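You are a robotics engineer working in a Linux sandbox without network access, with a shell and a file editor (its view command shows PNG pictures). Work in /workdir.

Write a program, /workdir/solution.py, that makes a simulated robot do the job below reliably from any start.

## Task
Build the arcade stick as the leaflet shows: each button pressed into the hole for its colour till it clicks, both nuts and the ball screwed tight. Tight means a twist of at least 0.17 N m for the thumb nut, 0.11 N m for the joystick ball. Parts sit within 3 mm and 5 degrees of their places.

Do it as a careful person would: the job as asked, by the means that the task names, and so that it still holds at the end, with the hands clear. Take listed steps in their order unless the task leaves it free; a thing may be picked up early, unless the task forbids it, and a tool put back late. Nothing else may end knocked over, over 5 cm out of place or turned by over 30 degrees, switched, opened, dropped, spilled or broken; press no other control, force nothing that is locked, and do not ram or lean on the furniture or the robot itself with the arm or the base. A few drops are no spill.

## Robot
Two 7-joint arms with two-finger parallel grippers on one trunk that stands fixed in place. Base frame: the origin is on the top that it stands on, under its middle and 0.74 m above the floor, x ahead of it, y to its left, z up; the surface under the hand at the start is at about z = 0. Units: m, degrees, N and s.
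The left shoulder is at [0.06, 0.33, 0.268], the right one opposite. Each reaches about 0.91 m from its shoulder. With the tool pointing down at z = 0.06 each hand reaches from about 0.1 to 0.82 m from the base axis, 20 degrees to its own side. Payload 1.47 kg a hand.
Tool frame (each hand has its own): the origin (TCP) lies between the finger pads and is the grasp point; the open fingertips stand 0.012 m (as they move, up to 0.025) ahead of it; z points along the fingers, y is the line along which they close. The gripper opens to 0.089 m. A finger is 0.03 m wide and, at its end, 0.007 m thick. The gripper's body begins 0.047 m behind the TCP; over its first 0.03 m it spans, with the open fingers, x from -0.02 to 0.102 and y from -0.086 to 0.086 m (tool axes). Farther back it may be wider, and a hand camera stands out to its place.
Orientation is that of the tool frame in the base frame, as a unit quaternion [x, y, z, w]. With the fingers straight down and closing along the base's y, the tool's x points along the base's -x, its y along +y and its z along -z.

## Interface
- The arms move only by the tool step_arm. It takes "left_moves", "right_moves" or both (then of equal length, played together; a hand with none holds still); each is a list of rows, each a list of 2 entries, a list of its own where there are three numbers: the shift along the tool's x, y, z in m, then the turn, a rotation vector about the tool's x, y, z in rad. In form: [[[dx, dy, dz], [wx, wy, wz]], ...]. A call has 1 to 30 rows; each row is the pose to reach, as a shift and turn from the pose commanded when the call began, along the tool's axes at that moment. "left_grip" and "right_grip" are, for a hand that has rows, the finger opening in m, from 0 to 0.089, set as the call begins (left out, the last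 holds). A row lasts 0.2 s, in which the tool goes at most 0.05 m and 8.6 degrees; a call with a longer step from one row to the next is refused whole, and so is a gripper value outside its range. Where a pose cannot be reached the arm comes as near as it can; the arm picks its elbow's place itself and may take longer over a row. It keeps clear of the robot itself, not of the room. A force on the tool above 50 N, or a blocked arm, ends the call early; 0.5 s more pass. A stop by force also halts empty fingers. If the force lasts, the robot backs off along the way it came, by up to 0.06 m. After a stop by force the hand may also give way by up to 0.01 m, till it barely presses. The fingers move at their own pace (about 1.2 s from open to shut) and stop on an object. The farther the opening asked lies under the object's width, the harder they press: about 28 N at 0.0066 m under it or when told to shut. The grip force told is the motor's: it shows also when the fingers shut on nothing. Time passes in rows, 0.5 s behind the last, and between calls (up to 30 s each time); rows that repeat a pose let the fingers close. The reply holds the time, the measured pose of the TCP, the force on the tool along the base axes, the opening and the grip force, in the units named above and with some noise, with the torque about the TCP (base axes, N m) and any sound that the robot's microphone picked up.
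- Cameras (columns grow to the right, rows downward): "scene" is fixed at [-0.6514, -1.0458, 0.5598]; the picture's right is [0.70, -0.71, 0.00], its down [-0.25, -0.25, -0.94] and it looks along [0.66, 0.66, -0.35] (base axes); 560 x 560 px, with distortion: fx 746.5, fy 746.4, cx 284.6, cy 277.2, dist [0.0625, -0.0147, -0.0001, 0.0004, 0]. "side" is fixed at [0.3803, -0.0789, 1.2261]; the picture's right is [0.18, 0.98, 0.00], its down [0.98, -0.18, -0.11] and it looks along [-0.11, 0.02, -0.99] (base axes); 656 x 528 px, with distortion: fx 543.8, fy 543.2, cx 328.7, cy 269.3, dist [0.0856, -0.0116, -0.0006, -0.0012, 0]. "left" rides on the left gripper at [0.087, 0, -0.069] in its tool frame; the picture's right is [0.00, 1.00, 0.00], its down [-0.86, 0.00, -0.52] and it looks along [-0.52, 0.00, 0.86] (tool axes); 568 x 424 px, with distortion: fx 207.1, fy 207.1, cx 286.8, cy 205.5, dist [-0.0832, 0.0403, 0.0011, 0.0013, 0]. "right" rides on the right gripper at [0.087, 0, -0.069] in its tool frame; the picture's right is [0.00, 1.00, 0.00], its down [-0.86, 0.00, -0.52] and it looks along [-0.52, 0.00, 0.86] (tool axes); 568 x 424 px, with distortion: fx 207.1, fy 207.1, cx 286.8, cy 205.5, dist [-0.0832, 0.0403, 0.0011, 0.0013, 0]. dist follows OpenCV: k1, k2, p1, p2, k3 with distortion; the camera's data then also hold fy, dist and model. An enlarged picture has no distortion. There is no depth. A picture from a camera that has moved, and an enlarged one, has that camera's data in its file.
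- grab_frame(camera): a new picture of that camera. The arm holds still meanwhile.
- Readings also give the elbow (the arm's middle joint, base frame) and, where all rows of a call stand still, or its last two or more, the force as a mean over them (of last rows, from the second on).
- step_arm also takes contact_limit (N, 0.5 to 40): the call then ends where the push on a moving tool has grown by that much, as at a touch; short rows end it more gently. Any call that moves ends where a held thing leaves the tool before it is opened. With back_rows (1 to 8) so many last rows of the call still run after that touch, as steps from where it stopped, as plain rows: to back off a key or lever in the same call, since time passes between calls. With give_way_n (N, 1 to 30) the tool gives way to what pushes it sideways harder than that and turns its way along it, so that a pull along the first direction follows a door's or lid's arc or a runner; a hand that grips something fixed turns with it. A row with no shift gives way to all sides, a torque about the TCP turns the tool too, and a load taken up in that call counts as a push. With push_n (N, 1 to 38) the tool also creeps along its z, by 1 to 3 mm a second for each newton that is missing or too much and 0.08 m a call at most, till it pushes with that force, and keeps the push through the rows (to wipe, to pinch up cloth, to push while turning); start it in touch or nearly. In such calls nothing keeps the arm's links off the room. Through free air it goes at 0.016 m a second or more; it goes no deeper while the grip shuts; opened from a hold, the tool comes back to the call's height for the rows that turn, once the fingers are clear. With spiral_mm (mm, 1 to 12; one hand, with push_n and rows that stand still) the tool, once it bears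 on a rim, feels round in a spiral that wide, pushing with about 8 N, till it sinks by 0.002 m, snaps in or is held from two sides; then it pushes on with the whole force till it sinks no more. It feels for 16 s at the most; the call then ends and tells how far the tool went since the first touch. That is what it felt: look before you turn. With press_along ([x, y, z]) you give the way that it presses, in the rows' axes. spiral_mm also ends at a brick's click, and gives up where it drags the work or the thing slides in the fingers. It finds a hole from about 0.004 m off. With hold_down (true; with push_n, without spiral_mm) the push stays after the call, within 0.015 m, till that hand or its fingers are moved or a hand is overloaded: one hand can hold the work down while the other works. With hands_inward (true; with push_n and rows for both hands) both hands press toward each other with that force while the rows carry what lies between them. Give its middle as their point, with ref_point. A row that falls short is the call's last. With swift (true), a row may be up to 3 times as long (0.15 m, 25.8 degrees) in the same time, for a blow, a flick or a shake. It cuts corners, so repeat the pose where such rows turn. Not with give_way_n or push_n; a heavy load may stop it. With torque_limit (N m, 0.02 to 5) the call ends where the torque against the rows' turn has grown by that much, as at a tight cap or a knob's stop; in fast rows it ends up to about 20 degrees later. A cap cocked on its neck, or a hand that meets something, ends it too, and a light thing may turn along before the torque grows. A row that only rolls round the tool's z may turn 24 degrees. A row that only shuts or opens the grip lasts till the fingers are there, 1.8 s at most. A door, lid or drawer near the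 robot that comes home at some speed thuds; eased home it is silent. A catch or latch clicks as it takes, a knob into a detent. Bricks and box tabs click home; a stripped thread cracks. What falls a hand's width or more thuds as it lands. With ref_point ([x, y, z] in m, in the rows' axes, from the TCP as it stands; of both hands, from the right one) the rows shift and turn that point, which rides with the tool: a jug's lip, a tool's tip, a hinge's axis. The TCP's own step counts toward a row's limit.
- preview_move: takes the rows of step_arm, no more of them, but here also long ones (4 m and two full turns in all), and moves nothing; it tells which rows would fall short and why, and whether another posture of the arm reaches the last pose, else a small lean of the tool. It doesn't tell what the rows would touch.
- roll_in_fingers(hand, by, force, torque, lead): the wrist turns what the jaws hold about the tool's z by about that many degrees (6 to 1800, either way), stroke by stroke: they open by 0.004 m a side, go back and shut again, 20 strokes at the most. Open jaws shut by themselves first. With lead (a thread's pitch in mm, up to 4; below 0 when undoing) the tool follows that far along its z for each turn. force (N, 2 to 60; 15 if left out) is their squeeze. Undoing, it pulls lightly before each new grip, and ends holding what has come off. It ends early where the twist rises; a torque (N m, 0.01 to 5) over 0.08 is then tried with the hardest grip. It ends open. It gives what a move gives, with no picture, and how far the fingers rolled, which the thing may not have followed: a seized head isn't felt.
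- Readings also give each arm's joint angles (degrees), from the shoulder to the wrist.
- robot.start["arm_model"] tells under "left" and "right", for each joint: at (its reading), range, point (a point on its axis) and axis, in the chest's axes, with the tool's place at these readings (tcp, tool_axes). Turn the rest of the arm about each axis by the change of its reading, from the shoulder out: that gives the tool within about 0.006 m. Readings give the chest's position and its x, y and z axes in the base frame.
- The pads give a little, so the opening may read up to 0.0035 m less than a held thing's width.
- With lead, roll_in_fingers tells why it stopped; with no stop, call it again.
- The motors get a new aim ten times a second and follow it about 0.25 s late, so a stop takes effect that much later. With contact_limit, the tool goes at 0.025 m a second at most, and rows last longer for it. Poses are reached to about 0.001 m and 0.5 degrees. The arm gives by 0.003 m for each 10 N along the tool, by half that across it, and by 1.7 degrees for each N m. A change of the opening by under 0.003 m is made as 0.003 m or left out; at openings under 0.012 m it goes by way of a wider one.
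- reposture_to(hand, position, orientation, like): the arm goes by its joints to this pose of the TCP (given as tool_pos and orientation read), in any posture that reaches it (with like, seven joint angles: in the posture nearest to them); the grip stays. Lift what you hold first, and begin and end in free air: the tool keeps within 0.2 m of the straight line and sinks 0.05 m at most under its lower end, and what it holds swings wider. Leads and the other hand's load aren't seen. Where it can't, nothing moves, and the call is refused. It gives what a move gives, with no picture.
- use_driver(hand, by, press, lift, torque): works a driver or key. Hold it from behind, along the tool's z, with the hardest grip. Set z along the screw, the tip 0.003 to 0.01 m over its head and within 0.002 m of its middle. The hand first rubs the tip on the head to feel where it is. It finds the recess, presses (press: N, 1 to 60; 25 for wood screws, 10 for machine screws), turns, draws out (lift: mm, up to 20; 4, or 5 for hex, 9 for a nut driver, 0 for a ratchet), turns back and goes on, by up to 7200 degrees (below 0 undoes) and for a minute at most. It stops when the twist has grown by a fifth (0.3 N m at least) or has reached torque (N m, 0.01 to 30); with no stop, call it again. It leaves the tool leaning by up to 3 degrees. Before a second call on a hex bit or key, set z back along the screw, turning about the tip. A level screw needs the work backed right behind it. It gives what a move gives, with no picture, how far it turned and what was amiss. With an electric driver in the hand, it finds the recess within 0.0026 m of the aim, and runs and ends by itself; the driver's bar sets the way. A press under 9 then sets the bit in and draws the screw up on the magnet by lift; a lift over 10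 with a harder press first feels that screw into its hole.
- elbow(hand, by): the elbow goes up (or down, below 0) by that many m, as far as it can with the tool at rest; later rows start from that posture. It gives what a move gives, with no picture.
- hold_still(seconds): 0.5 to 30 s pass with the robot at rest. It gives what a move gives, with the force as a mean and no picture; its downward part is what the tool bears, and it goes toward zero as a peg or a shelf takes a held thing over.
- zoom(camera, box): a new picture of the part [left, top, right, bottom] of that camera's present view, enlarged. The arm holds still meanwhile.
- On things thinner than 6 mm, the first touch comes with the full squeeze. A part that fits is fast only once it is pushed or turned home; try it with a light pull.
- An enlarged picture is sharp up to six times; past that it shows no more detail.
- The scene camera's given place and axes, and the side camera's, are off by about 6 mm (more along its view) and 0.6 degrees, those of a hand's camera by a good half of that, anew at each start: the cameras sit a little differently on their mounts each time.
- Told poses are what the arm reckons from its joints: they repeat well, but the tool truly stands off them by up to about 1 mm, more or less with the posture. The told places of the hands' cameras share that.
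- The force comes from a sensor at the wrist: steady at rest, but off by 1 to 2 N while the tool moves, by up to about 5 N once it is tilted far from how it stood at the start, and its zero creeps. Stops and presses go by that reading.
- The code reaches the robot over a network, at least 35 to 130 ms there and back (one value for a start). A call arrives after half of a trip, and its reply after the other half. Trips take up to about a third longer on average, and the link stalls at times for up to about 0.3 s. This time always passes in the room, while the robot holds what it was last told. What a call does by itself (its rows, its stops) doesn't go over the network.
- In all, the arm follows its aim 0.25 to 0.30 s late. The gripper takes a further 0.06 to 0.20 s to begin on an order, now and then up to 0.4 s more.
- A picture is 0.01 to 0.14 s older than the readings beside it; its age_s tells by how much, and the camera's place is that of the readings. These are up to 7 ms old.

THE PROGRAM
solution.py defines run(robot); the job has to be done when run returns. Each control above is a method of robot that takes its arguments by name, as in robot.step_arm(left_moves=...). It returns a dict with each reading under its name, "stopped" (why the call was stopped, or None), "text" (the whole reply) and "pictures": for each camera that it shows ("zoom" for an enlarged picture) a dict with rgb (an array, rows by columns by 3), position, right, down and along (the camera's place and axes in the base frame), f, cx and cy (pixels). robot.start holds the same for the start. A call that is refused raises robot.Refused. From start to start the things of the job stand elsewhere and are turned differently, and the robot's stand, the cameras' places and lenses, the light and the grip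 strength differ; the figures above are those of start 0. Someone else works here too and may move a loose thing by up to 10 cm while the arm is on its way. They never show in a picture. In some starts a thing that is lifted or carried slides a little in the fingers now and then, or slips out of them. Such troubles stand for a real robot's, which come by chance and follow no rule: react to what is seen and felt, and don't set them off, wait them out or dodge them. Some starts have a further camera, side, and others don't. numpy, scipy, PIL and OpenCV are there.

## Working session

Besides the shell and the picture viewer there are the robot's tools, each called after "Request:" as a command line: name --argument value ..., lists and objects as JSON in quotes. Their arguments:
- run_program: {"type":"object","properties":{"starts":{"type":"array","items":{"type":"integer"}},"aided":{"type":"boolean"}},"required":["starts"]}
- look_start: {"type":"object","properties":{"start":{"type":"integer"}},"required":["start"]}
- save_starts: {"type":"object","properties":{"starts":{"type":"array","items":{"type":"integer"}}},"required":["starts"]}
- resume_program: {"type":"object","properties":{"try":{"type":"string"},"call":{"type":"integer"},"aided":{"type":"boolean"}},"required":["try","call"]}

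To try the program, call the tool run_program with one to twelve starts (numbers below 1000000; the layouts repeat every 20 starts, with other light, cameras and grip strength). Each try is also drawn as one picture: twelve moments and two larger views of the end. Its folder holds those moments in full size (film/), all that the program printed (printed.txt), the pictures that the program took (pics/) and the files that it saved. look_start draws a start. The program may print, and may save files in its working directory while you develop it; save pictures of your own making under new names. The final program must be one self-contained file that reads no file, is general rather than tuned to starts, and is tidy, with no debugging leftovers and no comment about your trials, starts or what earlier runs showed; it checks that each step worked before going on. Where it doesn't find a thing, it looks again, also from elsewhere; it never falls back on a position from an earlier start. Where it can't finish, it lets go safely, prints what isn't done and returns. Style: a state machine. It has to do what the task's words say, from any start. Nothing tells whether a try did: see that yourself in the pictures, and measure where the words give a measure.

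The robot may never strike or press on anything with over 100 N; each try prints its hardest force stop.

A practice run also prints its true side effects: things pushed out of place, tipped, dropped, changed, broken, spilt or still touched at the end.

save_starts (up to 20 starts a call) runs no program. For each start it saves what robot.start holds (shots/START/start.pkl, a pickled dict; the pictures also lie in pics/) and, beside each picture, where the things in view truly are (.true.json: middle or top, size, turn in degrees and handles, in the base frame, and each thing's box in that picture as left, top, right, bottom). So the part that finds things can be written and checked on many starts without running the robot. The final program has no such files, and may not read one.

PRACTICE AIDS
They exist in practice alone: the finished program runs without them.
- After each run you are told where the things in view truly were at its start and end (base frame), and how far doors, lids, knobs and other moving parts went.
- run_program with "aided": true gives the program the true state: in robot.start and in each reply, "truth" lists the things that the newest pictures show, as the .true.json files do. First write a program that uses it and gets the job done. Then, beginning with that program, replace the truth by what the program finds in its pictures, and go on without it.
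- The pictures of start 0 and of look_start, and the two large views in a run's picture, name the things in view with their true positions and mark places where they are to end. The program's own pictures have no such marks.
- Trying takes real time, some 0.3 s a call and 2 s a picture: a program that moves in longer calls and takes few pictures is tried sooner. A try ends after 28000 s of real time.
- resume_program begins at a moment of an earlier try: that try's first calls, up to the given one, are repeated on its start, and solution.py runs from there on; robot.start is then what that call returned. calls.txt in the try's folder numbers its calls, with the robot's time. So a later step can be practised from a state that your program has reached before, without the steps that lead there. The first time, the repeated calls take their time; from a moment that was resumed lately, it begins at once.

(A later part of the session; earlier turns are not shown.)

```bash
cd /workdir && cat src/s3_arm.py src/s7_pilot.py
```

```text
# ---------------------------------------------------------------- kinematics

TOOL_DOWN = np.diag([-1.0, 1.0, -1.0])


def tool_at(p, yaw, lean=0.0):
    """The tool pointing down with its camera looking toward yaw; lean tips the wrist that way, camera on top."""
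    return Pose(p, tipped(yaw, lean) @ TOOL_DOWN)


def tool_yaw(tool):
    return heading(tool.R[:, 1]) - 90


@dataclass(frozen=True)
class Stance:
    """A sort of posture: the joint angles that it resembles, and the joint that keeps to its angle."""
    angles: tuple
    fixed: int


def elbow_up(swing):
    return Stance((0, 0, swing, 120, 0, 60, 0), 2)


USUAL = elbow_up(0)
TURNED_OVER = Stance((0, -20, 0, 160, 155, -35, 0), 4)  # the wrist flipped: it reaches closer to the base


class Chain:
    """The kinematics of one arm. Angles are in degrees."""

    def __init__(self, model, chest):
        self.zero = np.array(model["at"], float)
        self.limits = np.array(model["range"], float) + np.outer([8, 8, 8, 0, 8, 8, 8], [1, -1])
        self.points = chest(model["point"])
        self.axes = unit(np.array(model["axis"], float)) @ chest.R.T
        self.tool = chest @ Pose(model["tcp"], Rotation.from_matrix(np.array(model["tool_axes"]).T).as_matrix())
        self.shoulder = self.points[1]

    def forward(self, q):
        """The tool's pose, and a point on each joint's axis and the axis."""
        R, p = np.eye(3), np.zeros(3)
        points, axes = np.empty((7, 3)), np.empty((7, 3))
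        for i, angle in enumerate(np.radians(q - self.zero)):
            points[i], axes[i] = R @ self.points[i] + p, R @ self.axes[i]
            R = R @ rotation(self.axes[i] * angle)
            p = points[i] - R @ self.points[i]
        return Pose(p, R) @ self.tool, points, axes

    def follow(self, target, q, free):
        """The posture next to q that reaches target by the free joints, or None."""
        q = np.array(q, float)
        for _ in range(30):
            tool, points, axes = self.forward(q)
            error = np.concatenate([target.p - tool.p, 0.3 * cv2.Rodrigues(target.R @ tool.R.T)[0][:, 0]])
            size = np.linalg.norm(error)
            if size < 0.8 * MM:
                return q
            jacobian = np.vstack([np.cross(axes, tool.p - points).T, 0.3 * axes.T]) * free
            step = jacobian.T @ np.linalg.solve(jacobian @ jacobian.T + 1e-4 * np.eye(6), error * min(1, 0.1 / size))
            q += np.degrees(step)
        return None

    def keeps_up(self, path, q):
        """Whether the joints, moving as little as they can, follow the path about in their ranges and with the elbow up."""
        low, high = self.limits[:, 0] - 25, self.limits[:, 1] + 25
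        for pose in path:
            q = self.follow(pose, q, np.ones(7))
            if q is None or np.any((q < low) | (q > high)) or self.forward(q)[1][3, 2] < self.shoulder[2] + 0.05:
                return False
        return True

    def posture(self, target, stance=USUAL):
        """The joint angles that reach target in that stance, or None."""
        q = np.array(stance.angles, float)
        tool = self.forward(q)[0]
        turn = heading(target([0, 0, -0.2]) - self.shoulder) - heading(tool([0, 0, -0.2]) - self.shoulder)
        q[0] = wrap(turn) * self.axes[0, 2]
        tool, _, axes = self.forward(q)
        q[6] = wrap(tool_yaw(target) - tool_yaw(tool)) * np.sign(axes[6, 2])
        q = self.follow(target, q, np.arange(7) != stance.fixed)
        if q is not None:
            q[6] = wrap(q[6])
            if np.all((self.limits[:, 0] < q) & (q < self.limits[:, 1])):
                return q
        return None


def between(a, b, share):
    return Pose(a.p + (b.p - a.p) * share, a.R @ rotation(rotation_vector(a.R.T @ b.R) * share))


def difference(a, b):
    """The distance and the angle between two poses."""
    return np.linalg.norm(a.p - b.p), np.degrees(np.linalg.norm(rotation_vector(a.R.T @ b.R)))


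# ---------------------------------------------------------------- one arm and its camera

class Trouble(Exception):
    """Something did not go as meant; the step has to be taken up again."""


ROW_SECONDS = 0.2
GIVE = 0.38 * MM  # for each newton along the tool


class Arm:
    """Moves one arm and keeps track of the pose that it was last told, its aim."""

    def __init__(self, robot, name):
        self.robot, self.name, self.reply = robot, name, robot.start
        chest = Pose(robot.start["chest position"], np.array(robot.start["chest axes"]).T)
        self.chain = Chain(robot.start["arm_model"][name], chest)
        self.base = self.chain.shoulder * [1, 1, 0]
        self.aim, self.aim_is_exact = self.tool, True
        self.parked = False
        self.clicks = 0
        self.mount = np.zeros(6)
        self.gains = np.ones(3)
        self.lens = View(robot.start["pictures"][name], OPEN)

    def reading(self, key):
        return np.array(self.reply[f"{self.name}_{key}"], float)

    @property
    def tool(self):
        return Pose(self.reading("tool_pos"), Rotation.from_quat(self.reading("orientation")).as_matrix())

    @property
    def width(self):
        return float(self.reading("width"))

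    @property
    def holds(self):
        return self.width > 5 * MM and self.reading("finger_force") > 8

    def call(self, control, **arguments):
        try:
            reply = getattr(self.robot, control)(**arguments)
        except self.robot.Refused as refusal:
            raise Trouble(f"{control} was refused: {refusal}")
        if f"{self.name}_tool_pos" in reply:
            self.reply = reply
        self.clicks += "snap" in reply["text"]
        return reply

    def rows(self, poses):
        """The poses as steps from the aim; a turn runs on past 180 degrees."""
        rows, last = [], np.zeros(3)
        for pose in poses:
            step = self.aim.inverse() @ pose
            turn = rotation_vector(step.R)
            axis = turn / max(np.linalg.norm(turn), 1e-9)
            last = turn + 2 * np.pi * round((last - turn) @ axis / (2 * np.pi)) * axis
            rows.append([step.p.tolist(), last.tolist()])
        return {f"{self.name}_moves": rows}

    def play(self, poses, grip=None, **options):
        """One call of rows; tells whether the tool went all the way."""
        if grip is not None:
            options[f"{self.name}_grip"] = float(np.clip(grip, 0, OPEN))
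        reply = self.call("step_arm", **self.rows(poses), **options)
        distance, angle = difference(self.tool, poses[-1])
        arrived = not reply["stopped"] and distance < (4 if self.aim_is_exact else 8) * MM and angle < 3
        went_far = difference(self.aim, poses[-1])[0] > 10 * MM
        self.aim = poses[-1] if arrived and (self.aim_is_exact or not went_far) else self.tool
        self.aim_is_exact |= went_far or bool(reply["stopped"])
        return arrived

    def push(self, poses, force, **options):
        """Rows under a push along the tool, which is eased off after them."""
        reply = self.call("step_arm", **self.rows(poses), push_n=force, **options)
        self.aim, self.aim_is_exact = self.tool.raised(-GIVE * max(self.reading("ft_force")[2], 0)), False
        if reply["stopped"] and "spiral_mm" not in options:
            raise Trouble(f"the {self.name} hand's push was stopped: {reply['stopped']}")
        self.play([self.tool] * 2)
        self.aim_is_exact = False

    def glide(self, path, speed=0.15, **options):
        """Goes straight from pose to pose; tells whether it got to the last."""
        poses = []
        for start, end in zip([self.aim] + path, path):
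            distance, angle = difference(start, end)
            count = max(1, int(np.ceil(max(distance / (speed * ROW_SECONDS), angle / 8.2))))
            poses += [between(start, end, (k + 1) / count) for k in range(count)]
        poses.append(path[-1])
        return all(self.play(poses[k:k + 21], **options) for k in range(0, len(poses), 21))

    def move(self, *path, **options):
        if not self.glide(list(path), **options):
            raise Trouble(f"the {self.name} hand was stopped short: {self.reply['stopped'] or 'out of reach'}")

    def feel(self, target, force):
        """Goes slowly toward target till it is there or touches something; tells whether it got there."""
        return self.glide([target], contact_limit=force)

    def spin(self, degrees):
        """Turns the tool, which points down, to the left about its own axis."""
        count = max(1, int(np.ceil(abs(degrees) / 20)))
        if not self.play([self.aim @ flat(0, 0, 0, -degrees * min(1, (k + 1) / count)) for k in range(count + 2)]):
            raise Trouble(f"the {self.name} hand does not turn")

    def rows_in_reach(self, poses):
        """How many of these poses the tool would get to, one after the other."""
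        short = re.search(r"fall short: row (\d+)", self.call("preview_move", **self.rows(poses))["text"])
        return len(poses) if short is None else int(short[1]) - 1

    def can_follow(self, path):
        picked = [path[k] for k in np.unique(np.linspace(0, len(path) - 1, 30).round().astype(int))]
        return self.chain.keeps_up(picked, self.reading("joint angles")) and self.rows_in_reach(picked) == len(picked)

    def room_to_spin(self, degrees):
        """As much of that turn to the left as the tool can make, with a little to spare."""
        count = self.rows_in_reach([self.aim @ flat(0, 0, 0, -degrees * k / 20) for k in range(1, 22)])
        return degrees * max(count - 1, 0) / 20

    def grip(self, opening):
        self.play([self.aim] * 3, opening)

    def reposture(self, target, posture=None):
        posture = self.chain.posture(target) if posture is None else posture
        if posture is None:
            raise Trouble(f"the {self.name} arm has no posture for its place")
        reply = self.call("reposture_to", hand=self.name, position=target.p.tolist(),
                          orientation=Rotation.from_matrix(target.R).as_quat().tolist(), like=posture.tolist())
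        distance, angle = difference(self.tool, target)
        if reply["stopped"] or distance > 4 * MM or angle > 3:
            self.aim = self.tool
            raise Trouble(f"the {self.name} arm did not get to its place: {reply['stopped']}")
        self.aim, self.aim_is_exact = target, True

    def roll(self, by, torque):
        """Grips, screws on and opens; tells whether the twist has risen to that torque."""
        reply = self.call("roll_in_fingers", hand=self.name, by=by, torque=torque, lead=1)
        self.aim, self.aim_is_exact = self.tool, False
        if "no room to roll" in reply["text"]:
            raise Trouble(f"the {self.name} wrist has no room to roll")
        return "twist" in reply["text"]

    def raise_elbow(self):
        self.call("elbow", hand=self.name, by=0.15)

    def polar(self, azimuth, radius, z, turn=0.0, lean=0.0):
        """A pose round the arm's own base; with no turn the camera is outboard."""
        return tool_at(self.base + about_z(azimuth)[:, 0] * radius + UP * z, azimuth + 180 + turn, lean)

    def bearing(self, tool):
        """The azimuth, radius and turn of a pose round the arm's own base."""
        azimuth = heading(tool.p - self.base)
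        return azimuth, gap(tool.p, self.base), wrap(tool_yaw(tool) - azimuth - 180)

    def look(self):
        return View(self.call("grab_frame", camera=self.name)["pictures"][self.name], self.width, self.mount, self.gains)

    def zoom(self, points, margin):
        """An enlarged picture that takes in these points and a margin round them."""
        local = (self.tool @ CAMERA_IN_TOOL).nudged(self.mount).inverse()(np.reshape(points, (-1, 3)))
        pixels, size = self.lens.pixels(local), self.lens.size
        spare = (margin * self.lens.focal[0] / np.maximum(local[:, 2], 0.02))[:, None]
        low, high = (pixels - spare).min(axis=0), (pixels + spare).max(axis=0)
        extent = size * np.clip(((high - low) / size).max(), 1 / 6, 0.95)
        corner = np.clip((low + high - extent) / 2, 0, size - extent)
        reply = self.call("zoom", camera=self.name, box=[int(v) for v in (*corner, *(corner + extent))])
        return View(reply["pictures"]["zoom"], self.width, self.mount, self.gains)


# ---------------------------------------------------------------- getting about and looking round

HUB_Z = 0.2
LOOKOUT_Z = 0.33


class Pilot:
    """Takes one hand at a time from place to place, while the other waits aside."""

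    def __init__(self, planner):
        self.planner, self.scene, self.router = planner, planner.scene, Router(planner)

    @staticmethod
    def hub(arm, tool, inner=0.26, outer=0.42):
        """A pose high over the table, near the tool's, where the arm can change its posture."""
        radii = gap([tool.p, tool([0, 0, -0.2])], arm.base)
        outward = max(inner - radii.min(), min(0.0, outer - radii.max()))
        return tool.shifted(unit((tool.p - arm.base) * [1, 1, 0]) * outward + UP * max(0.0, HUB_Z - tool.p[2]))

    def follow(self, arm, target, height, load):
        """Goes by rows to that height over target, if they also reach down to it; tells whether they do."""
        for path in self.router.routes(arm, target.raised(height), load):
            if arm.can_follow(path + [target]):
                arm.move(*path, speed=0.2 if load is None else 0.125)
                return True
        return False

    def withdraw(self, arm, load=None):
        """Goes to where the arm can change its posture."""
        hub = self.hub(arm, arm.aim)
        if difference(hub, arm.aim)[0] < 15 * MM:
            return
        above = arm.aim.raised(hub.p[2] - arm.aim.p[2])
        if not any(self.follow(arm, goal, 0.0, load) for goal in (hub, above)):
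            arm.raise_elbow()
            arm.glide(self.router.routes(arm, hub, load)[0])
        if arm.aim.p[2] < HUB_Z - 30 * MM:
            raise Trouble(f"the {arm.name} hand does not get clear")

    def park(self, arm):
        if not arm.parked:
            self.withdraw(arm)
            beside_case = 0.0 if self.scene.case is None else self.scene.case.p[1] + 0.12
            azimuth = -65 if arm.name == "right" else np.degrees(np.arcsin(np.clip(beside_case / 0.38, -0.1, 0.95)))
            arm.reposture(arm.polar(azimuth, 0.38, LOOKOUT_Z))
            arm.parked = True

    def wake(self, arm):
        self.park(self.planner.other(arm))
        arm.parked = False

    def visit(self, arm, lookout, at_once=False):
        """Goes to a pose high over the table; tells whether the arm got there."""
        self.wake(arm)
        if not at_once:
            self.withdraw(arm)
        try:
            arm.reposture(lookout)
        except Trouble:
            return False
        return True

    def travel(self, arm, target, height, stance=USUAL, load=None, opening=None):
        """Goes to that height over target, in a posture that gets down to it."""
        self.wake(arm)
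        if load is not None and self.follow(arm, target, height, load):
            return
        self.withdraw(arm, load)
        if opening is not None and abs(opening - arm.width) > 3 * MM:
            arm.grip(opening)
        usual, posture = self.hub(arm, target), arm.chain.posture(target, stance)
        ways = [(usual, arm.chain.posture(usual, stance))] + [(self.hub(arm, target, inner, 1.0), posture) for inner in (0.17, 0.21)]
        for hub, posture in ways:
            try:
                arm.reposture(hub, posture)
            except Trouble:
                if load is not None and not arm.holds:
                    raise
                continue
            if self.follow(arm, target, height, load):
                return
        raise Trouble(f"the {arm.name} arm finds no way to its place")


class Scout:
    """Finds the parts and the leaflet's colour plan, and enters them in the scene."""

    def __init__(self, pilot):
        self.pilot, self.scene, self.arms = pilot, pilot.scene, pilot.planner.arms
        self.hues = None
        self.lost = None  # the kind that may lie in any way, and on the case too
        self.dismissed = []

    def lookouts(self, arm, radius=0.36, turn=0, lean=22):
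        """A fan of poses that overlooks the arm's share of the table."""
        side = 1 if arm.name == "left" else -1
        poses = [arm.polar(side * azimuth, radius, LOOKOUT_Z, turn, lean) for azimuth in range(-75, 101, 25)]
        return [pose for pose in poses if abs(pose.p[1] - self.scene.case.p[1]) < 0.6]

    def arm_for(self, place):
        return min(self.arms, key=lambda arm: gap(arm.base, place) + 0.1 * arm.parked)

    def lookouts_over(self, place, arm):
        """Poses that look down on place from three sides."""
        azimuth, radius, _ = arm.bearing(Pose(place))
        z = 0.25 if self.lost is PANEL else HUB_Z
        return [arm.polar(azimuth, np.clip(radius, 0.26, 0.52), z, turn) for turn in (0, 120, -120)]

    def look(self, arm):
        view = arm.look()
        self.scene.carve(view)
        self.notice_plates(arm, view)
        for corners in leaflet_plans(view) if self.hues is None else []:
            self.hues = self.hues or read_plan(arm.zoom(corners, 8 * MM))
        self.notice_blobs(arm, view, Grid(view.pose.p - 0.42, view.pose.p + 0.42, 2 * MM), 0)
        if self.scene.covered and self.lost in SMALL_KINDS and self.scene.lacks(self.lost):
            self.notice_blobs(arm, view, Grid(self.scene.case.p - 0.18, self.scene.case.p + 0.18, 2 * MM), PANEL_Z)

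    def notice_plates(self, arm, view):
        for kind, usual, others in ((PANEL, 28, (4, 50, 70)), (BOARD, 8, (20, 45))):
            if self.scene.lacks(kind):
                fit = find_plate(kind, view, [usual], False)
                if kind is self.lost and fit.support < 0.85:
                    fit = find_plate(kind, view, [usual, *others], True)
                if fit.support > 0.6:
                    zoom = arm.zoom(fit.pose(kind.skin), 8 * MM)
                    fit = best_fit(kind.model, either_way(fit.pose), [zoom], lying_freedom(kind, fit.pose), 3 * MM)
                    self.scene.add(Part(kind, fit.pose))

    def notice_blobs(self, arm, view, grid, level):
        """Looks closer at what may be a missing part, and at what has turned up on the bare table."""
        scene = self.scene
        known = scene.bodies() + [(scene.case, [CASE])] * (level == 0)
        for hue, place, area in blobs(view, grid, level * MM, known):
            kinds = [JOYSTICK] if hue == "grey" and area > 2000 else [kind for kind in SMALL_KINDS if kind.hue == hue]
            if level:
                levels = {kind: (PANEL_Z, PANEL_Z - 21) for kind in kinds if kind is self.lost and scene.over_case(place)}
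            else:
                wanted = any(scene.lacks(kind) for kind in kinds) or scene.grid.read(scene.heights, place) == 0
                levels = {kind: kind.rests for kind in kinds if wanted and not scene.over_case(place)}
            if levels and self.is_new(place) and not self.examine(arm, [place], levels, 65 if area > 2000 else 40):
                self.dismissed.append(place)

    def is_new(self, place):
        known = any(gap(part.pose(part.kind.middle), place) < min(part.kind.radius, 35 * MM) + 3 * MM for part in self.scene.loose)
        in_reach = place[0] > -0.08 and min(gap(place, arm.base) for arm in self.arms) < 0.72
        return in_reach and not known and sum(gap(place, other) < 15 * MM for other in self.dismissed) < 3

    def examine(self, arm, places, levels, margin):
        """Enters the part that an enlarged view shows at one of the places; tells whether there is one."""
        on_case = self.scene.over_case(places[0])
        blockers = [body for body in self.scene.assembly() if body[1] in (CASE_HULL, PANEL.hull) and on_case]
        part = identify(arm.zoom(places, margin * MM), places, levels, self.lost, blockers)
        if part is None or self.scene.is_seated(part):
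            return False
        self.scene.add(part)
        return True

    def examine_case(self, arm, seat, near):
        """Looks for the lost part where it makes no patch of its own: at its seat, and in the open case."""
        kind = seat.kind
        if kind in (BOARD, PANEL) or not self.scene.lacks(kind) or not self.scene.over_case(near):
            return
        middle, z = seat.pose(kind.middle), seat.pose.p[2] / MM
        if gap(middle, near) < 50 * MM:
            self.examine(arm, [middle], {kind: (z, z + 4) + (z + 24.5,) * (kind is DUST_WASHER)}, 45)
        if kind is JOYSTICK and self.scene.lacks(kind):
            steps = np.array([0, -14, 14, -28, 28]) * MM
            self.examine(arm, [np.array([near[0] + x, near[1] + y, 0.03]) for x in steps for y in steps], {kind: (11,)}, 45)

    def search_round(self, seat, near):
        """Looks for a lost part round the place where it was last."""
        arm = self.arm_for(near)
        for lookout in self.lookouts_over(near, arm):
            if self.scene.lacks(seat.kind) and self.pilot.visit(arm, lookout):
                self.look(arm)
                self.examine_case(arm, seat, near)

    def search(self, found, near):
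        """Looks from more and more places, first at what lies round near, till found() holds."""
        for radius, turn, lean in ((0.36, 0, 22), (0.30, 0, 0), (0.40, 90, 0), (0.40, -90, 0), (0.42, 180, 15)):
            self.dismissed = []
            for arm in sorted(self.arms, key=lambda arm: gap(arm.base, near)):
                for lookout in sorted(self.lookouts(arm, radius, turn, lean), key=lambda pose: gap(pose.p, near)):
                    if self.pilot.visit(arm, lookout):
                        self.look(arm)
                    if found():
                        return True
        return False

    def find_bore(self, ball):
        """Sets the ball's pose by its bore; tells whether that shows from any side."""
        arm = self.arm_for(ball.pose.p)
        for lookout in self.lookouts_over(ball.pose.p, arm):
            if self.pilot.visit(arm, lookout):
                view = arm.zoom(ball.skin, 10 * MM)
                upright = Pose(ball.pose(BALL_CENTRE) - BALL_CENTRE)
                ball.pose = fit_model(ball_model, upright, [view], freedom((5, 5, 2), (0, 0, 0)), 6 * MM).pose
                pose = ball_attitude(view, ball.pose)
                if pose is not None:
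                    ball.pose = pose
                    return True
        return False
```

```bash
cd /workdir && cat src/s6_plan.py src/s5_scene.py
```

```text
# ---------------------------------------------------------------- which arm takes a part how, and by which way

PANEL_HOLE_PAIRS = [((-15, 5), (61, -20)), ((-15, 5), (23, -20)), ((-15, 5), (-15, -35)), ((-15, -35), (23, 20))]
LEANS = (0, -15, -30, 25, 60)  # from the camera nearly on the table to the gripper's back nearly on it
RELAY_COST = 3.0
THREAD_STROKE = 160
COLUMN_BERTH = 80 * MM  # the robot keeps its hand this far from the axis of the arm's base


@dataclass
class Grasp:
    """The tool's pose in the part's frame; the fingers' opening round the part, on it, and as ordered for the grip."""
    tool: Pose
    opening: float
    width: float
    cost: float = 0.0
    can_seat: bool = True
    stance: Stance = USUAL  # it can't be changed with the part in the hand
    shut: float = 0.0


@dataclass
class Move:
    arm: Arm
    grasp: Grasp
    start: Pose
    goal: Pose
    cost: float
    seats: bool = True


def pinch(frame, width, cost=0.0, can_seat=True):
    """The grasp that has the middle between the fingertips at frame."""
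    return Grasp(frame @ Pose([0, 0, -fingertips(width)]), width + 20 * MM, width, cost, can_seat)


def panel_grasps(pose):
    """The leaning fingers dip a corner each into two holes."""
    depth = min(10.5 * MM, pose.p[2] + 2 * MM)
    for pair in PANEL_HOLE_PAIRS:
        for a, b in (np.array(pair) * MM, np.array(pair[::-1]) * MM):
            span = gap(a, b)
            tool = tool_at([*(a + b) / 2, -depth], heading(b - a) + 90, 45) @ Pose([15 * MM, 0, -fingertips(span - 30 * MM)])
            for swing in (0, 30, -30, 60, -60):
                cost = 0.05 / span + abs(swing) / 60
                yield Grasp(tool, span - 9 * MM, span - 27 * MM, cost, True, elbow_up(swing), span - 37 * MM)


def leaning_grasps(part, yaw):
    """The fingers take the part's waist with their lower corner, which stays off what the part rests on."""
    kind = part.kind
    tilt = part.pose.tilt if kind is not BOARD and part.pose.tilt > 2 else 0
    support = part.pose(UP * CARD.z1)[2] if kind is BOARD else part.skin[:, 2].min()
    depth = part.pose(UP * kind.waist * MM)[2] - support - 1.5 * MM
    from_tip = np.clip(0.45 * depth, 3.5 * MM, 7 * MM)
    for lean, side in itertools.product(LEANS, (1, -1) if 0 < tilt < 178 else (1,)):
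        sine, cosine = abs(np.sin(np.radians(lean))), np.cos(np.radians(lean))
        from_edge = min(15 * MM, (depth - from_tip * cosine) / max(sine, 1e-6))
        if from_edge > 3 * MM and (lean or tilt):
            frame = tool_at(UP * kind.waist * MM, yaw, lean - side * tilt) @ Pose([np.sign(lean) * (15 * MM - from_edge), 0, from_tip])
            yield pinch(frame, kind.girth * MM, 0.5 + abs(lean) / 100, False)


def grasps(part):
    kind = part.kind
    if kind is PANEL:
        yield from panel_grasps(part.pose)
        return
    for yaw in (0, 180) if kind is BOARD else (0,):
        yield pinch(tool_at(UP * kind.tips * MM, yaw), kind.width * MM)
        yield from leaning_grasps(part, yaw)
    for yaw in (90, 270) if kind is BOARD else ():
        yield pinch(tool_at(UP * kind.tips * MM, yaw), 2 * BLOCK.half[0], 0.5)
    if kind in SMALL_KINDS and 60 < part.pose.tilt < 120:
        length = kind.skin[:, 2].max()
        for side in (1, -1):
            by_its_ends = Pose([5 * MM, 0, length / 2], np.array([[0, side, 0], [0, 0, side], [1, 0, 0]]).T)
            yield pinch(by_its_ends, length, 1.0, False)


def release_opening(kind, grasp):
    """Just wide enough to let go."""
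    return grasp.opening - 3 * MM if kind is PANEL else grasp.width + (12 if kind in (BOARD, JOYSTICK) else 7) * MM


def on_thread(part, seat):
    return part.kind in TIGHT and gap(part.pose.p, seat.p) < 5 * MM and part.pose.tilt < 10


def ramp(value, scale):
    return np.maximum(0.0, value / scale) ** 2


class Planner:
    """Chooses the arm, the grasp and the place to bring a part to."""

    def __init__(self, arms, scene):
        self.arms, self.scene = arms, scene
        self.failed = []

    def other(self, arm):
        return next(other for other in self.arms if other is not arm)

    def distance_cost(self, arm, point):
        radius, apart = gap(point, arm.base), gap(point, self.other(arm).base)
        return ramp(0.22 - radius, 0.05) + ramp(0.125 - radius, 0.004) + ramp(radius - 0.55, 0.06) + ramp(0.26 - apart, 0.035)

    def strain(self, arm, tool, stance, screws):
        """How awkward a pose is for an arm; one that screws needs room to turn to the right."""
        cost, turn = self.distance_cost(arm, tool([0, 0, -0.2])), arm.bearing(tool)[2]
        over = stance == TURNED_OVER
        q = None if cost > 12 or over and (tool.tilt < 165 or not -140 < turn < 25) else arm.chain.posture(tool, stance)
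        if q is None:
            return np.inf
        if screws:
            cost += ((turn - (15 if over else THREAD_STROKE / 2)) / 20) ** 2
        tried = [difference(tool, pose) for who, pose in self.failed if who is arm]
        return (cost + (1.5 if over else ramp(abs(q[4]) - 70, 60)) + (q[6] / 150) ** 4
                + sum(10.0 for distance, angle in tried if distance < 25 * MM and angle < 20))

    def best_pose(self, arm, grasp, poses, bodies, slack=0.5 * MM, screws=False):
        """The cost and the best of these poses of a part. The fingers may reach a few times slack below the table."""
        tools = [pose @ grasp.tool for pose in poses]
        skin = gripper_skin(grasp.opening)
        points = np.array([tool(skin) for tool in tools])
        costs = ramp(-points[..., 2].min(axis=1), slack)
        costs[costs > 6] = np.inf
        known, unknown = self.scene.clearance(points[costs < np.inf], bodies)
        costs[costs < np.inf] += 4 * np.exp(-known / (3 * MM)) + 4 * np.exp(-unknown / (12 * MM))
        costs += ramp(np.array([abs(tool.R[2, 1]) for tool in tools]) - 0.2, 0.15)
        costs += ramp(COLUMN_BERTH - gap(points, arm.base).min(axis=1), 5 * MM)
        best = (np.inf, poses[0])
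        for k in np.argsort(costs):
            if costs[k] < best[0]:
                best = min(best, (costs[k] + self.strain(arm, tools[k], grasp.stance, screws), poses[k]), key=lambda entry: entry[0])
        return best

    def moves(self, arm, part, goals, seats):
        """The ways of bringing a part to one of the goals in one grip."""
        kind, bodies = part.kind, self.scene.bodies(but=part)
        choices = [grasp for grasp in grasps(part) if grasp.can_seat or not seats]
        if kind is not PANEL and min(gap(part.pose.p, arm.base), gap(goals[0].p, arm.base)) < 0.23:
            choices += [replace(grasp, stance=TURNED_OVER) for grasp in choices]
        for grasp in choices:
            first, start = self.best_pose(arm, grasp, kind.same_poses(part.pose), bodies)
            if first < np.inf:
                slim = replace(grasp, opening=release_opening(kind, grasp))
                second, end = self.best_pose(arm, slim, goals, bodies, 5 * MM, seats and kind in TIGHT)
                if second < np.inf and (kind is not PANEL or self.same_posture(arm, grasp, start, end)):
                    yield Move(arm, grasp, start, end, first + second + grasp.cost, seats)

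    @staticmethod
    def same_posture(arm, grasp, start, end):
        """Whether the wrist needn't turn over between the two."""
        a, b = (arm.chain.posture(pose @ grasp.tool, grasp.stance) for pose in (start, end))
        return abs(a[2] - b[2]) < 20 and abs(a[4] - b[4]) < 130 and abs(a[6] - b[6]) < 170

    def rest_for(self, part, arm, then):
        """A free place where arm can put the part down and then can take it up; a toppled part needs more room."""
        places, room = self.scene.free_places(part.kind.radius + 20 * MM, part)
        toppled = part.pose.tilt > 45
        costs = (self.distance_cost(arm, places) + self.distance_cost(then, places) + gap(places, part.pose.p)
                 + gap(places, self.scene.case.p) + ramp(0.05 + 0.04 * toppled - room, 0.03)
                 + toppled * ramp(0.36 - gap(places, arm.base), 0.05))
        return flat(*places[np.argmin(costs)], self.scene.case.yaw) if len(places) else None

    def rest_near(self, part, arm, grasp):
        """A free place and turn for putting down a part that is in the hand."""
        rest = self.rest_for(part, arm, arm)
        cost, pose = (np.inf, None) if rest is None else self.best_pose(
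            arm, grasp, part.kind.same_poses(rest), self.scene.bodies(), 5 * MM)
        return pose if cost < np.inf else part.pose

    def relays(self, part, seat):
        """Moves that put the part down again: within better reach, upright, or on its side on the way to that."""
        kind = part.kind
        then = min(self.arms, key=lambda arm: self.distance_cost(arm, seat.p))
        for arm in self.arms:
            rest = self.rest_for(part, arm, then)
            if rest is None:
                continue
            moved = Part(kind, rest)
            onward = min((move.cost for move in self.moves(then, moved, kind.same_poses(seat), True)), default=np.inf)
            choices = [(RELAY_COST, kind.same_poses(rest))]
            if part.pose.tilt > 45:
                across = heading(rest.p - arm.base) + np.array([90, -90])
                choices.append((5 * RELAY_COST, [kind.resting(rest.p, yaw, 90) @ flat(0, 0, 0, spin)
                                                 for yaw in across for spin in (0, 180)]))
            for extra, goals in choices:
                for move in self.moves(arm, part, goals, False):
                    yield replace(move, cost=move.cost + extra + onward)

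    def plan(self, part, goal, seats=True):
        """The best next move for a part on its way to a goal."""
        options = [move for arm in self.arms for move in self.moves(arm, part, part.kind.same_poses(goal), seats)]
        awkward = min((move.cost for move in options), default=np.inf) > RELAY_COST
        if awkward and part.kind is not PANEL and not on_thread(part, goal):
            options += self.relays(part, goal)
        return min((move for move in options if move.cost < np.inf), key=lambda move: move.cost, default=None)


class Router:
    """Finds ways for the hand. They are made of knots: azimuth and radius round the arm's base, and share of the turn."""

    def __init__(self, planner):
        self.planner, self.scene, self.grid = planner, planner.scene, planner.scene.grid

    def routes(self, arm, end, load=None):
        """Lists of poses from the arm's aim to end, the best first. load is a held part and the tool's pose in its frame.

        A held part stays low and off holes and other parts, so that it comes to no harm if it falls."""
        part, grip = load or (None, None)
        skin, tops = gripper_skin(arm.width), self.scene.tops(but=part)
        ways = [self.ring_way(arm, end, 0.0, 1.0), self.ring_way(arm, end, 0.26, 0.40)]
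        if part is None:
            tops = np.maximum(tops, max((other.skin[:, 2].max() for other in self.scene.loose), default=0.0)) + 7 * MM
        else:
            skin = np.concatenate([skin, grip.inverse()(part.kind.skin)])
            ways += [self.safe_way(arm, end, part.kind.radius, tops)] * (part.kind is not PANEL)
        tops = cv2.dilate(np.where(tops > 0.3, 0.07, tops), disc(3)) + 5 * MM
        paths = [self.lifted(self.sweep(arm, arm.aim, end, knots), skin, tops, part is None) + [end] for knots in ways]
        peaks = [max(pose.p[2] for pose in path) for path in paths]
        return paths[2:] + (paths[:2] if peaks[0] < peaks[1] + 30 * MM else paths[1::-1])

    @staticmethod
    def ring_way(arm, end, inner, outer):
        """In or out to a ring between these radii, round it, and on to end."""
        (azimuth0, radius0, _), (azimuth1, radius1, _) = arm.bearing(arm.aim), arm.bearing(end)
        ring0, ring1 = np.clip([radius0, radius1], inner, outer)
        return np.array([[azimuth0, radius0, 0], [azimuth0, ring0, 0], [azimuth1, ring1, 1], [azimuth1, radius1, 1]])

    def safe_way(self, arm, end, radius, tops):
        """The way along which a part of that radius would fall least far."""
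        cover = disc((max(radius, 22 * MM) + 20 * MM) / self.grid.step)
        needed = np.maximum(cv2.dilate(tops, cover), cv2.dilate(tops, disc(0.13 / self.grid.step)) - 0.08)
        fall = needed - cv2.erode(tops, cover)
        cost = 1 + fall / (6 * MM) + 5 * np.minimum(self.planner.distance_cost(arm, self.grid.xy), 100)
        places = uniform_filter1d(self.grid.cheapest_way(cost, arm.aim.p, end.p), 5, axis=0, mode="nearest")
        places = np.vstack([arm.aim.p[:2], places[4:-3:4], end.p[:2]]) - arm.base[:2]
        return np.column_stack([heading(places.T), gap(places, [0, 0]), np.linspace(0, 1, len(places))])

    def sweep(self, arm, start, end, knots):
        """Poses at short steps along the knots.

        A tool that changes its lean points down on the way; one that keeps leaning far turns the short way."""
        leans = [Pose(R=about_z(-tool_yaw(pose)) @ pose.R) for pose in (start, end)]
        if difference(*leans)[1] > 20:
            first, last = (tool_at(pose.p, tool_yaw(pose)) for pose in (start, end))
            return ([between(start, first, k / 6) for k in range(6)] + self.sweep(arm, first, last, knots)
                    + [between(last, end, k / 6) for k in range(1, 7)])
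        (azimuth0, _, turn0), (azimuth1, _, turn1) = arm.bearing(start), arm.bearing(end)
        if start.R[2, 2] > -0.8:
            turn1 = turn0 + azimuth0 - azimuth1 + wrap(tool_yaw(end) - tool_yaw(start))
        turning = abs(turn1 - turn0) + difference(*leans)[1]
        poses = [start]
        for a, b in zip(knots, knots[1:]):
            swing, stretch, share = np.abs(b - a)
            count = int(np.ceil(max(np.hypot(np.radians(swing) * max(a[1], b[1]), stretch) / 0.024, (swing + share * turning) / 8)))
            for azimuth, radius, share in np.linspace(a, b, count + 1)[1:]:
                place = arm.polar(azimuth, radius, start.p[2] + (end.p[2] - start.p[2]) * share).p
                poses.append(Pose(place, about_z(azimuth + 180 + turn0 + (turn1 - turn0) * share) @ between(*leans, share).R))
        return poses

    def lifted(self, poses, skin, tops, no_lower):
        """The poses, each at the height at which these points of the hand clear the tops."""
        points = np.array([pose(skin) for pose in poses])
        heights = np.array([pose.p[2] for pose in poses])
        needed = maximum_filter1d(heights + (self.grid.read(tops, points) - points[..., 2]).max(axis=1), 3)
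        needed = np.maximum(needed, heights) if no_lower else needed
        return [pose.raised(height - pose.p[2]) for pose, height in zip(poses, needed)]


# ---------------------------------------------------------------- what stands where

LEVELS = np.array([0, 10, 20, 30, 40, 50, 65, 80, 100, 125, 150, 200]) * MM
STAND_Z = 30 * MM  # the wooden stands of the parts are lower than this
ARM_BASE = [cylinder(0, 0, 130, 0, 15), cylinder(0, 0, 100, 0, 350), box(-75, 0, 70, 70, 0, 70)]
POLE = [cylinder(0, 0, 110, 0, 15), box(-30, 0, 130, 60, 0, 70), cylinder(0, 0, 40, 0, 900)]
CASE_HULL = ([box(0, 0, 280, 160, 0, FLOOR_Z)] + POSTS + [cylinder(*at, 6, RIM_Z, STUD_Z) for at in STUDS_AT]
             + [box(137 * side, 0, 6, 160, 0, RIM_Z) for side in (1, -1)]
             + [box(0, 77 * side, 280, 6, 0, RIM_Z) for side in (1, -1)]
             + [POCKET] + [cylinder(x, 28, 5, FLOOR_Z, 20.5) for x in (-22, 102)])


class Scene:
    """The case, the loose and the seated parts, and bounds on the height of everything else."""

    def __init__(self, bases):
        self.grid = Grid((-0.25, -1.1), (0.95, 1.1), 4 * MM)
        self.heights = np.full(self.grid.xy.shape[:2], LEVELS[-1])  # of what isn't wood
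        self.votes = np.zeros(self.heights.shape)  # above 0 where the wood is the table's, not a stand's
        self.room = None
        self.robot = [(Pose(base), ARM_BASE) for base in bases] + [(Pose(), POLE)]
        for body in self.robot:
            self.erase(*body)
        self.case = None
        self.loose = []
        self.seated = []

    @property
    def covered(self):
        return any(part.kind is PANEL for part in self.seated)

    def lacks(self, kind):
        return sum(part.kind is kind for part in self.loose + self.seated) < KIT[kind]

    def over_case(self, point):
        return CASE.covers(self.case.inverse()(point))

    def is_seated(self, part):
        """Whether what was taken for that part is a button or a nut in its seat."""
        middle = self.case.inverse()(part.pose(part.kind.middle))
        return any(gap(other.pose.p, middle) < 10 * MM for other in self.seated if other.kind not in LAID_IN)

    def carve(self, view):
        """Nothing is higher than a ray that reaches the wood. The stands' wood is redder than the table's."""
        pixels = np.stack(np.meshgrid(*(np.arange(0, size, 4) + 1.5 for size in view.size)), axis=-1)
        clear = cv2.resize(np.uint8(view.sees(view.on_plane(pixels, 0))), view.size, interpolation=cv2.INTER_NEAREST)
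        wood = cv2.erode(np.uint8(wood_mask(view.rgb)) & cv2.erode(clear, disc(4)), disc(1))
        vote = wood * np.clip((chroma(cv2.GaussianBlur(view.rgb, (0, 0), 1.5))[..., 1] - 0.007) / 0.005, -1, 1)
        for z in LEVELS[::-1]:
            pixels = np.float32(view.project(self.grid.points(z)))
            free = cv2.remap(wood, pixels, None, cv2.INTER_NEAREST) > 0
            self.heights[free] = np.minimum(self.heights[free], z)
        self.votes += cv2.remap(vote, pixels, None, cv2.INTER_NEAREST)
        self.room = None

    def erase(self, pose, solids):
        """A known body takes the place of the heights round it."""
        points = pose(np.concatenate([solid.skin() for solid in solids]))
        self.grid.paint(self.heights, points, 0, 20 * MM)
        if points[:, 2].min() < 4 * MM and solids is not BOARD.hull:
            self.grid.paint(self.votes, points, 10, 14 * MM)
        self.room = None

    def add(self, part):
        middle = part.pose(part.kind.middle)
        self.loose = [other for other in self.loose if other.kind.radius > 2 * part.kind.radius
                      or gap(other.pose(other.kind.middle), middle) > 15 * MM] + [part]
        self.erase(*part.body)

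    def assembly(self):
        """The bodies of the case and of the parts in their seats."""
        if self.case is None:
            return []
        return [(self.case, CASE_HULL)] + [(self.case @ part.pose, part.kind.hull) for part in self.seated]

    def bodies(self, but=None):
        closed = [(self.case, [CASE])] if self.covered else []
        return self.robot + self.assembly() + closed + [part.body for part in self.loose if part is not but]

    def clearance(self, points, bodies):
        """How far each set of points, along the last but one axis, is from the bodies and from unknown things."""
        if self.room is None:
            self.room = np.dstack([cv2.distanceTransform(np.uint8(self.heights < z), cv2.DIST_L2, 3)
                                   for z in LEVELS[1:]]) * self.grid.step
        unknown = np.maximum(self.grid.read(self.room, points), points[..., 2:] - LEVELS[1:]).min(axis=-1)
        known = np.full(unknown.shape, 0.1)
        for pose, solids in bodies:
            near = gap(points, pose.p) < 0.22
            local = pose.inverse()(points[near])
            for solid in solids:
                known[near] = np.minimum(known[near], solid.distance(local))
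        return known.min(axis=-1), unknown.min(axis=-1)

    def tops(self, but=None):
        """The height of what stands on each cell; an empty hole in the panel counts as a deep pit."""
        tops = np.zeros(self.heights.shape)
        skins = [pose(solid.skin()) for pose, solids in self.bodies(but) for solid in solids]
        for points in sorted(skins, key=lambda points: points[:, 2].max()):
            self.grid.paint(tops, points, points[:, 2].max())
        unknown = np.maximum(self.heights, STAND_Z * (self.votes <= 0))
        tops = np.maximum(tops, cv2.morphologyEx(unknown, cv2.MORPH_OPEN, np.ones((3, 3))))
        for at in [START_AT] + BUTTONS_AT if self.covered else []:
            if self.grid.read(tops, self.case(np.array([*at, 0]) * MM)) < (PANEL_Z + 4) * MM:
                self.grid.paint(tops, self.case(HOLES[at].skin()), -0.05)
        return tops

    def free_places(self, radius, but):
        """Places on the bare table with that much room round them, and how much more they have."""
        room = cv2.distanceTransform(np.uint8(self.tops(but) == 0), cv2.DIST_L2, 3)[::5, ::5] * self.grid.step - radius
        return self.grid.points()[::5, ::5][room > 0], room[room > 0]
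```

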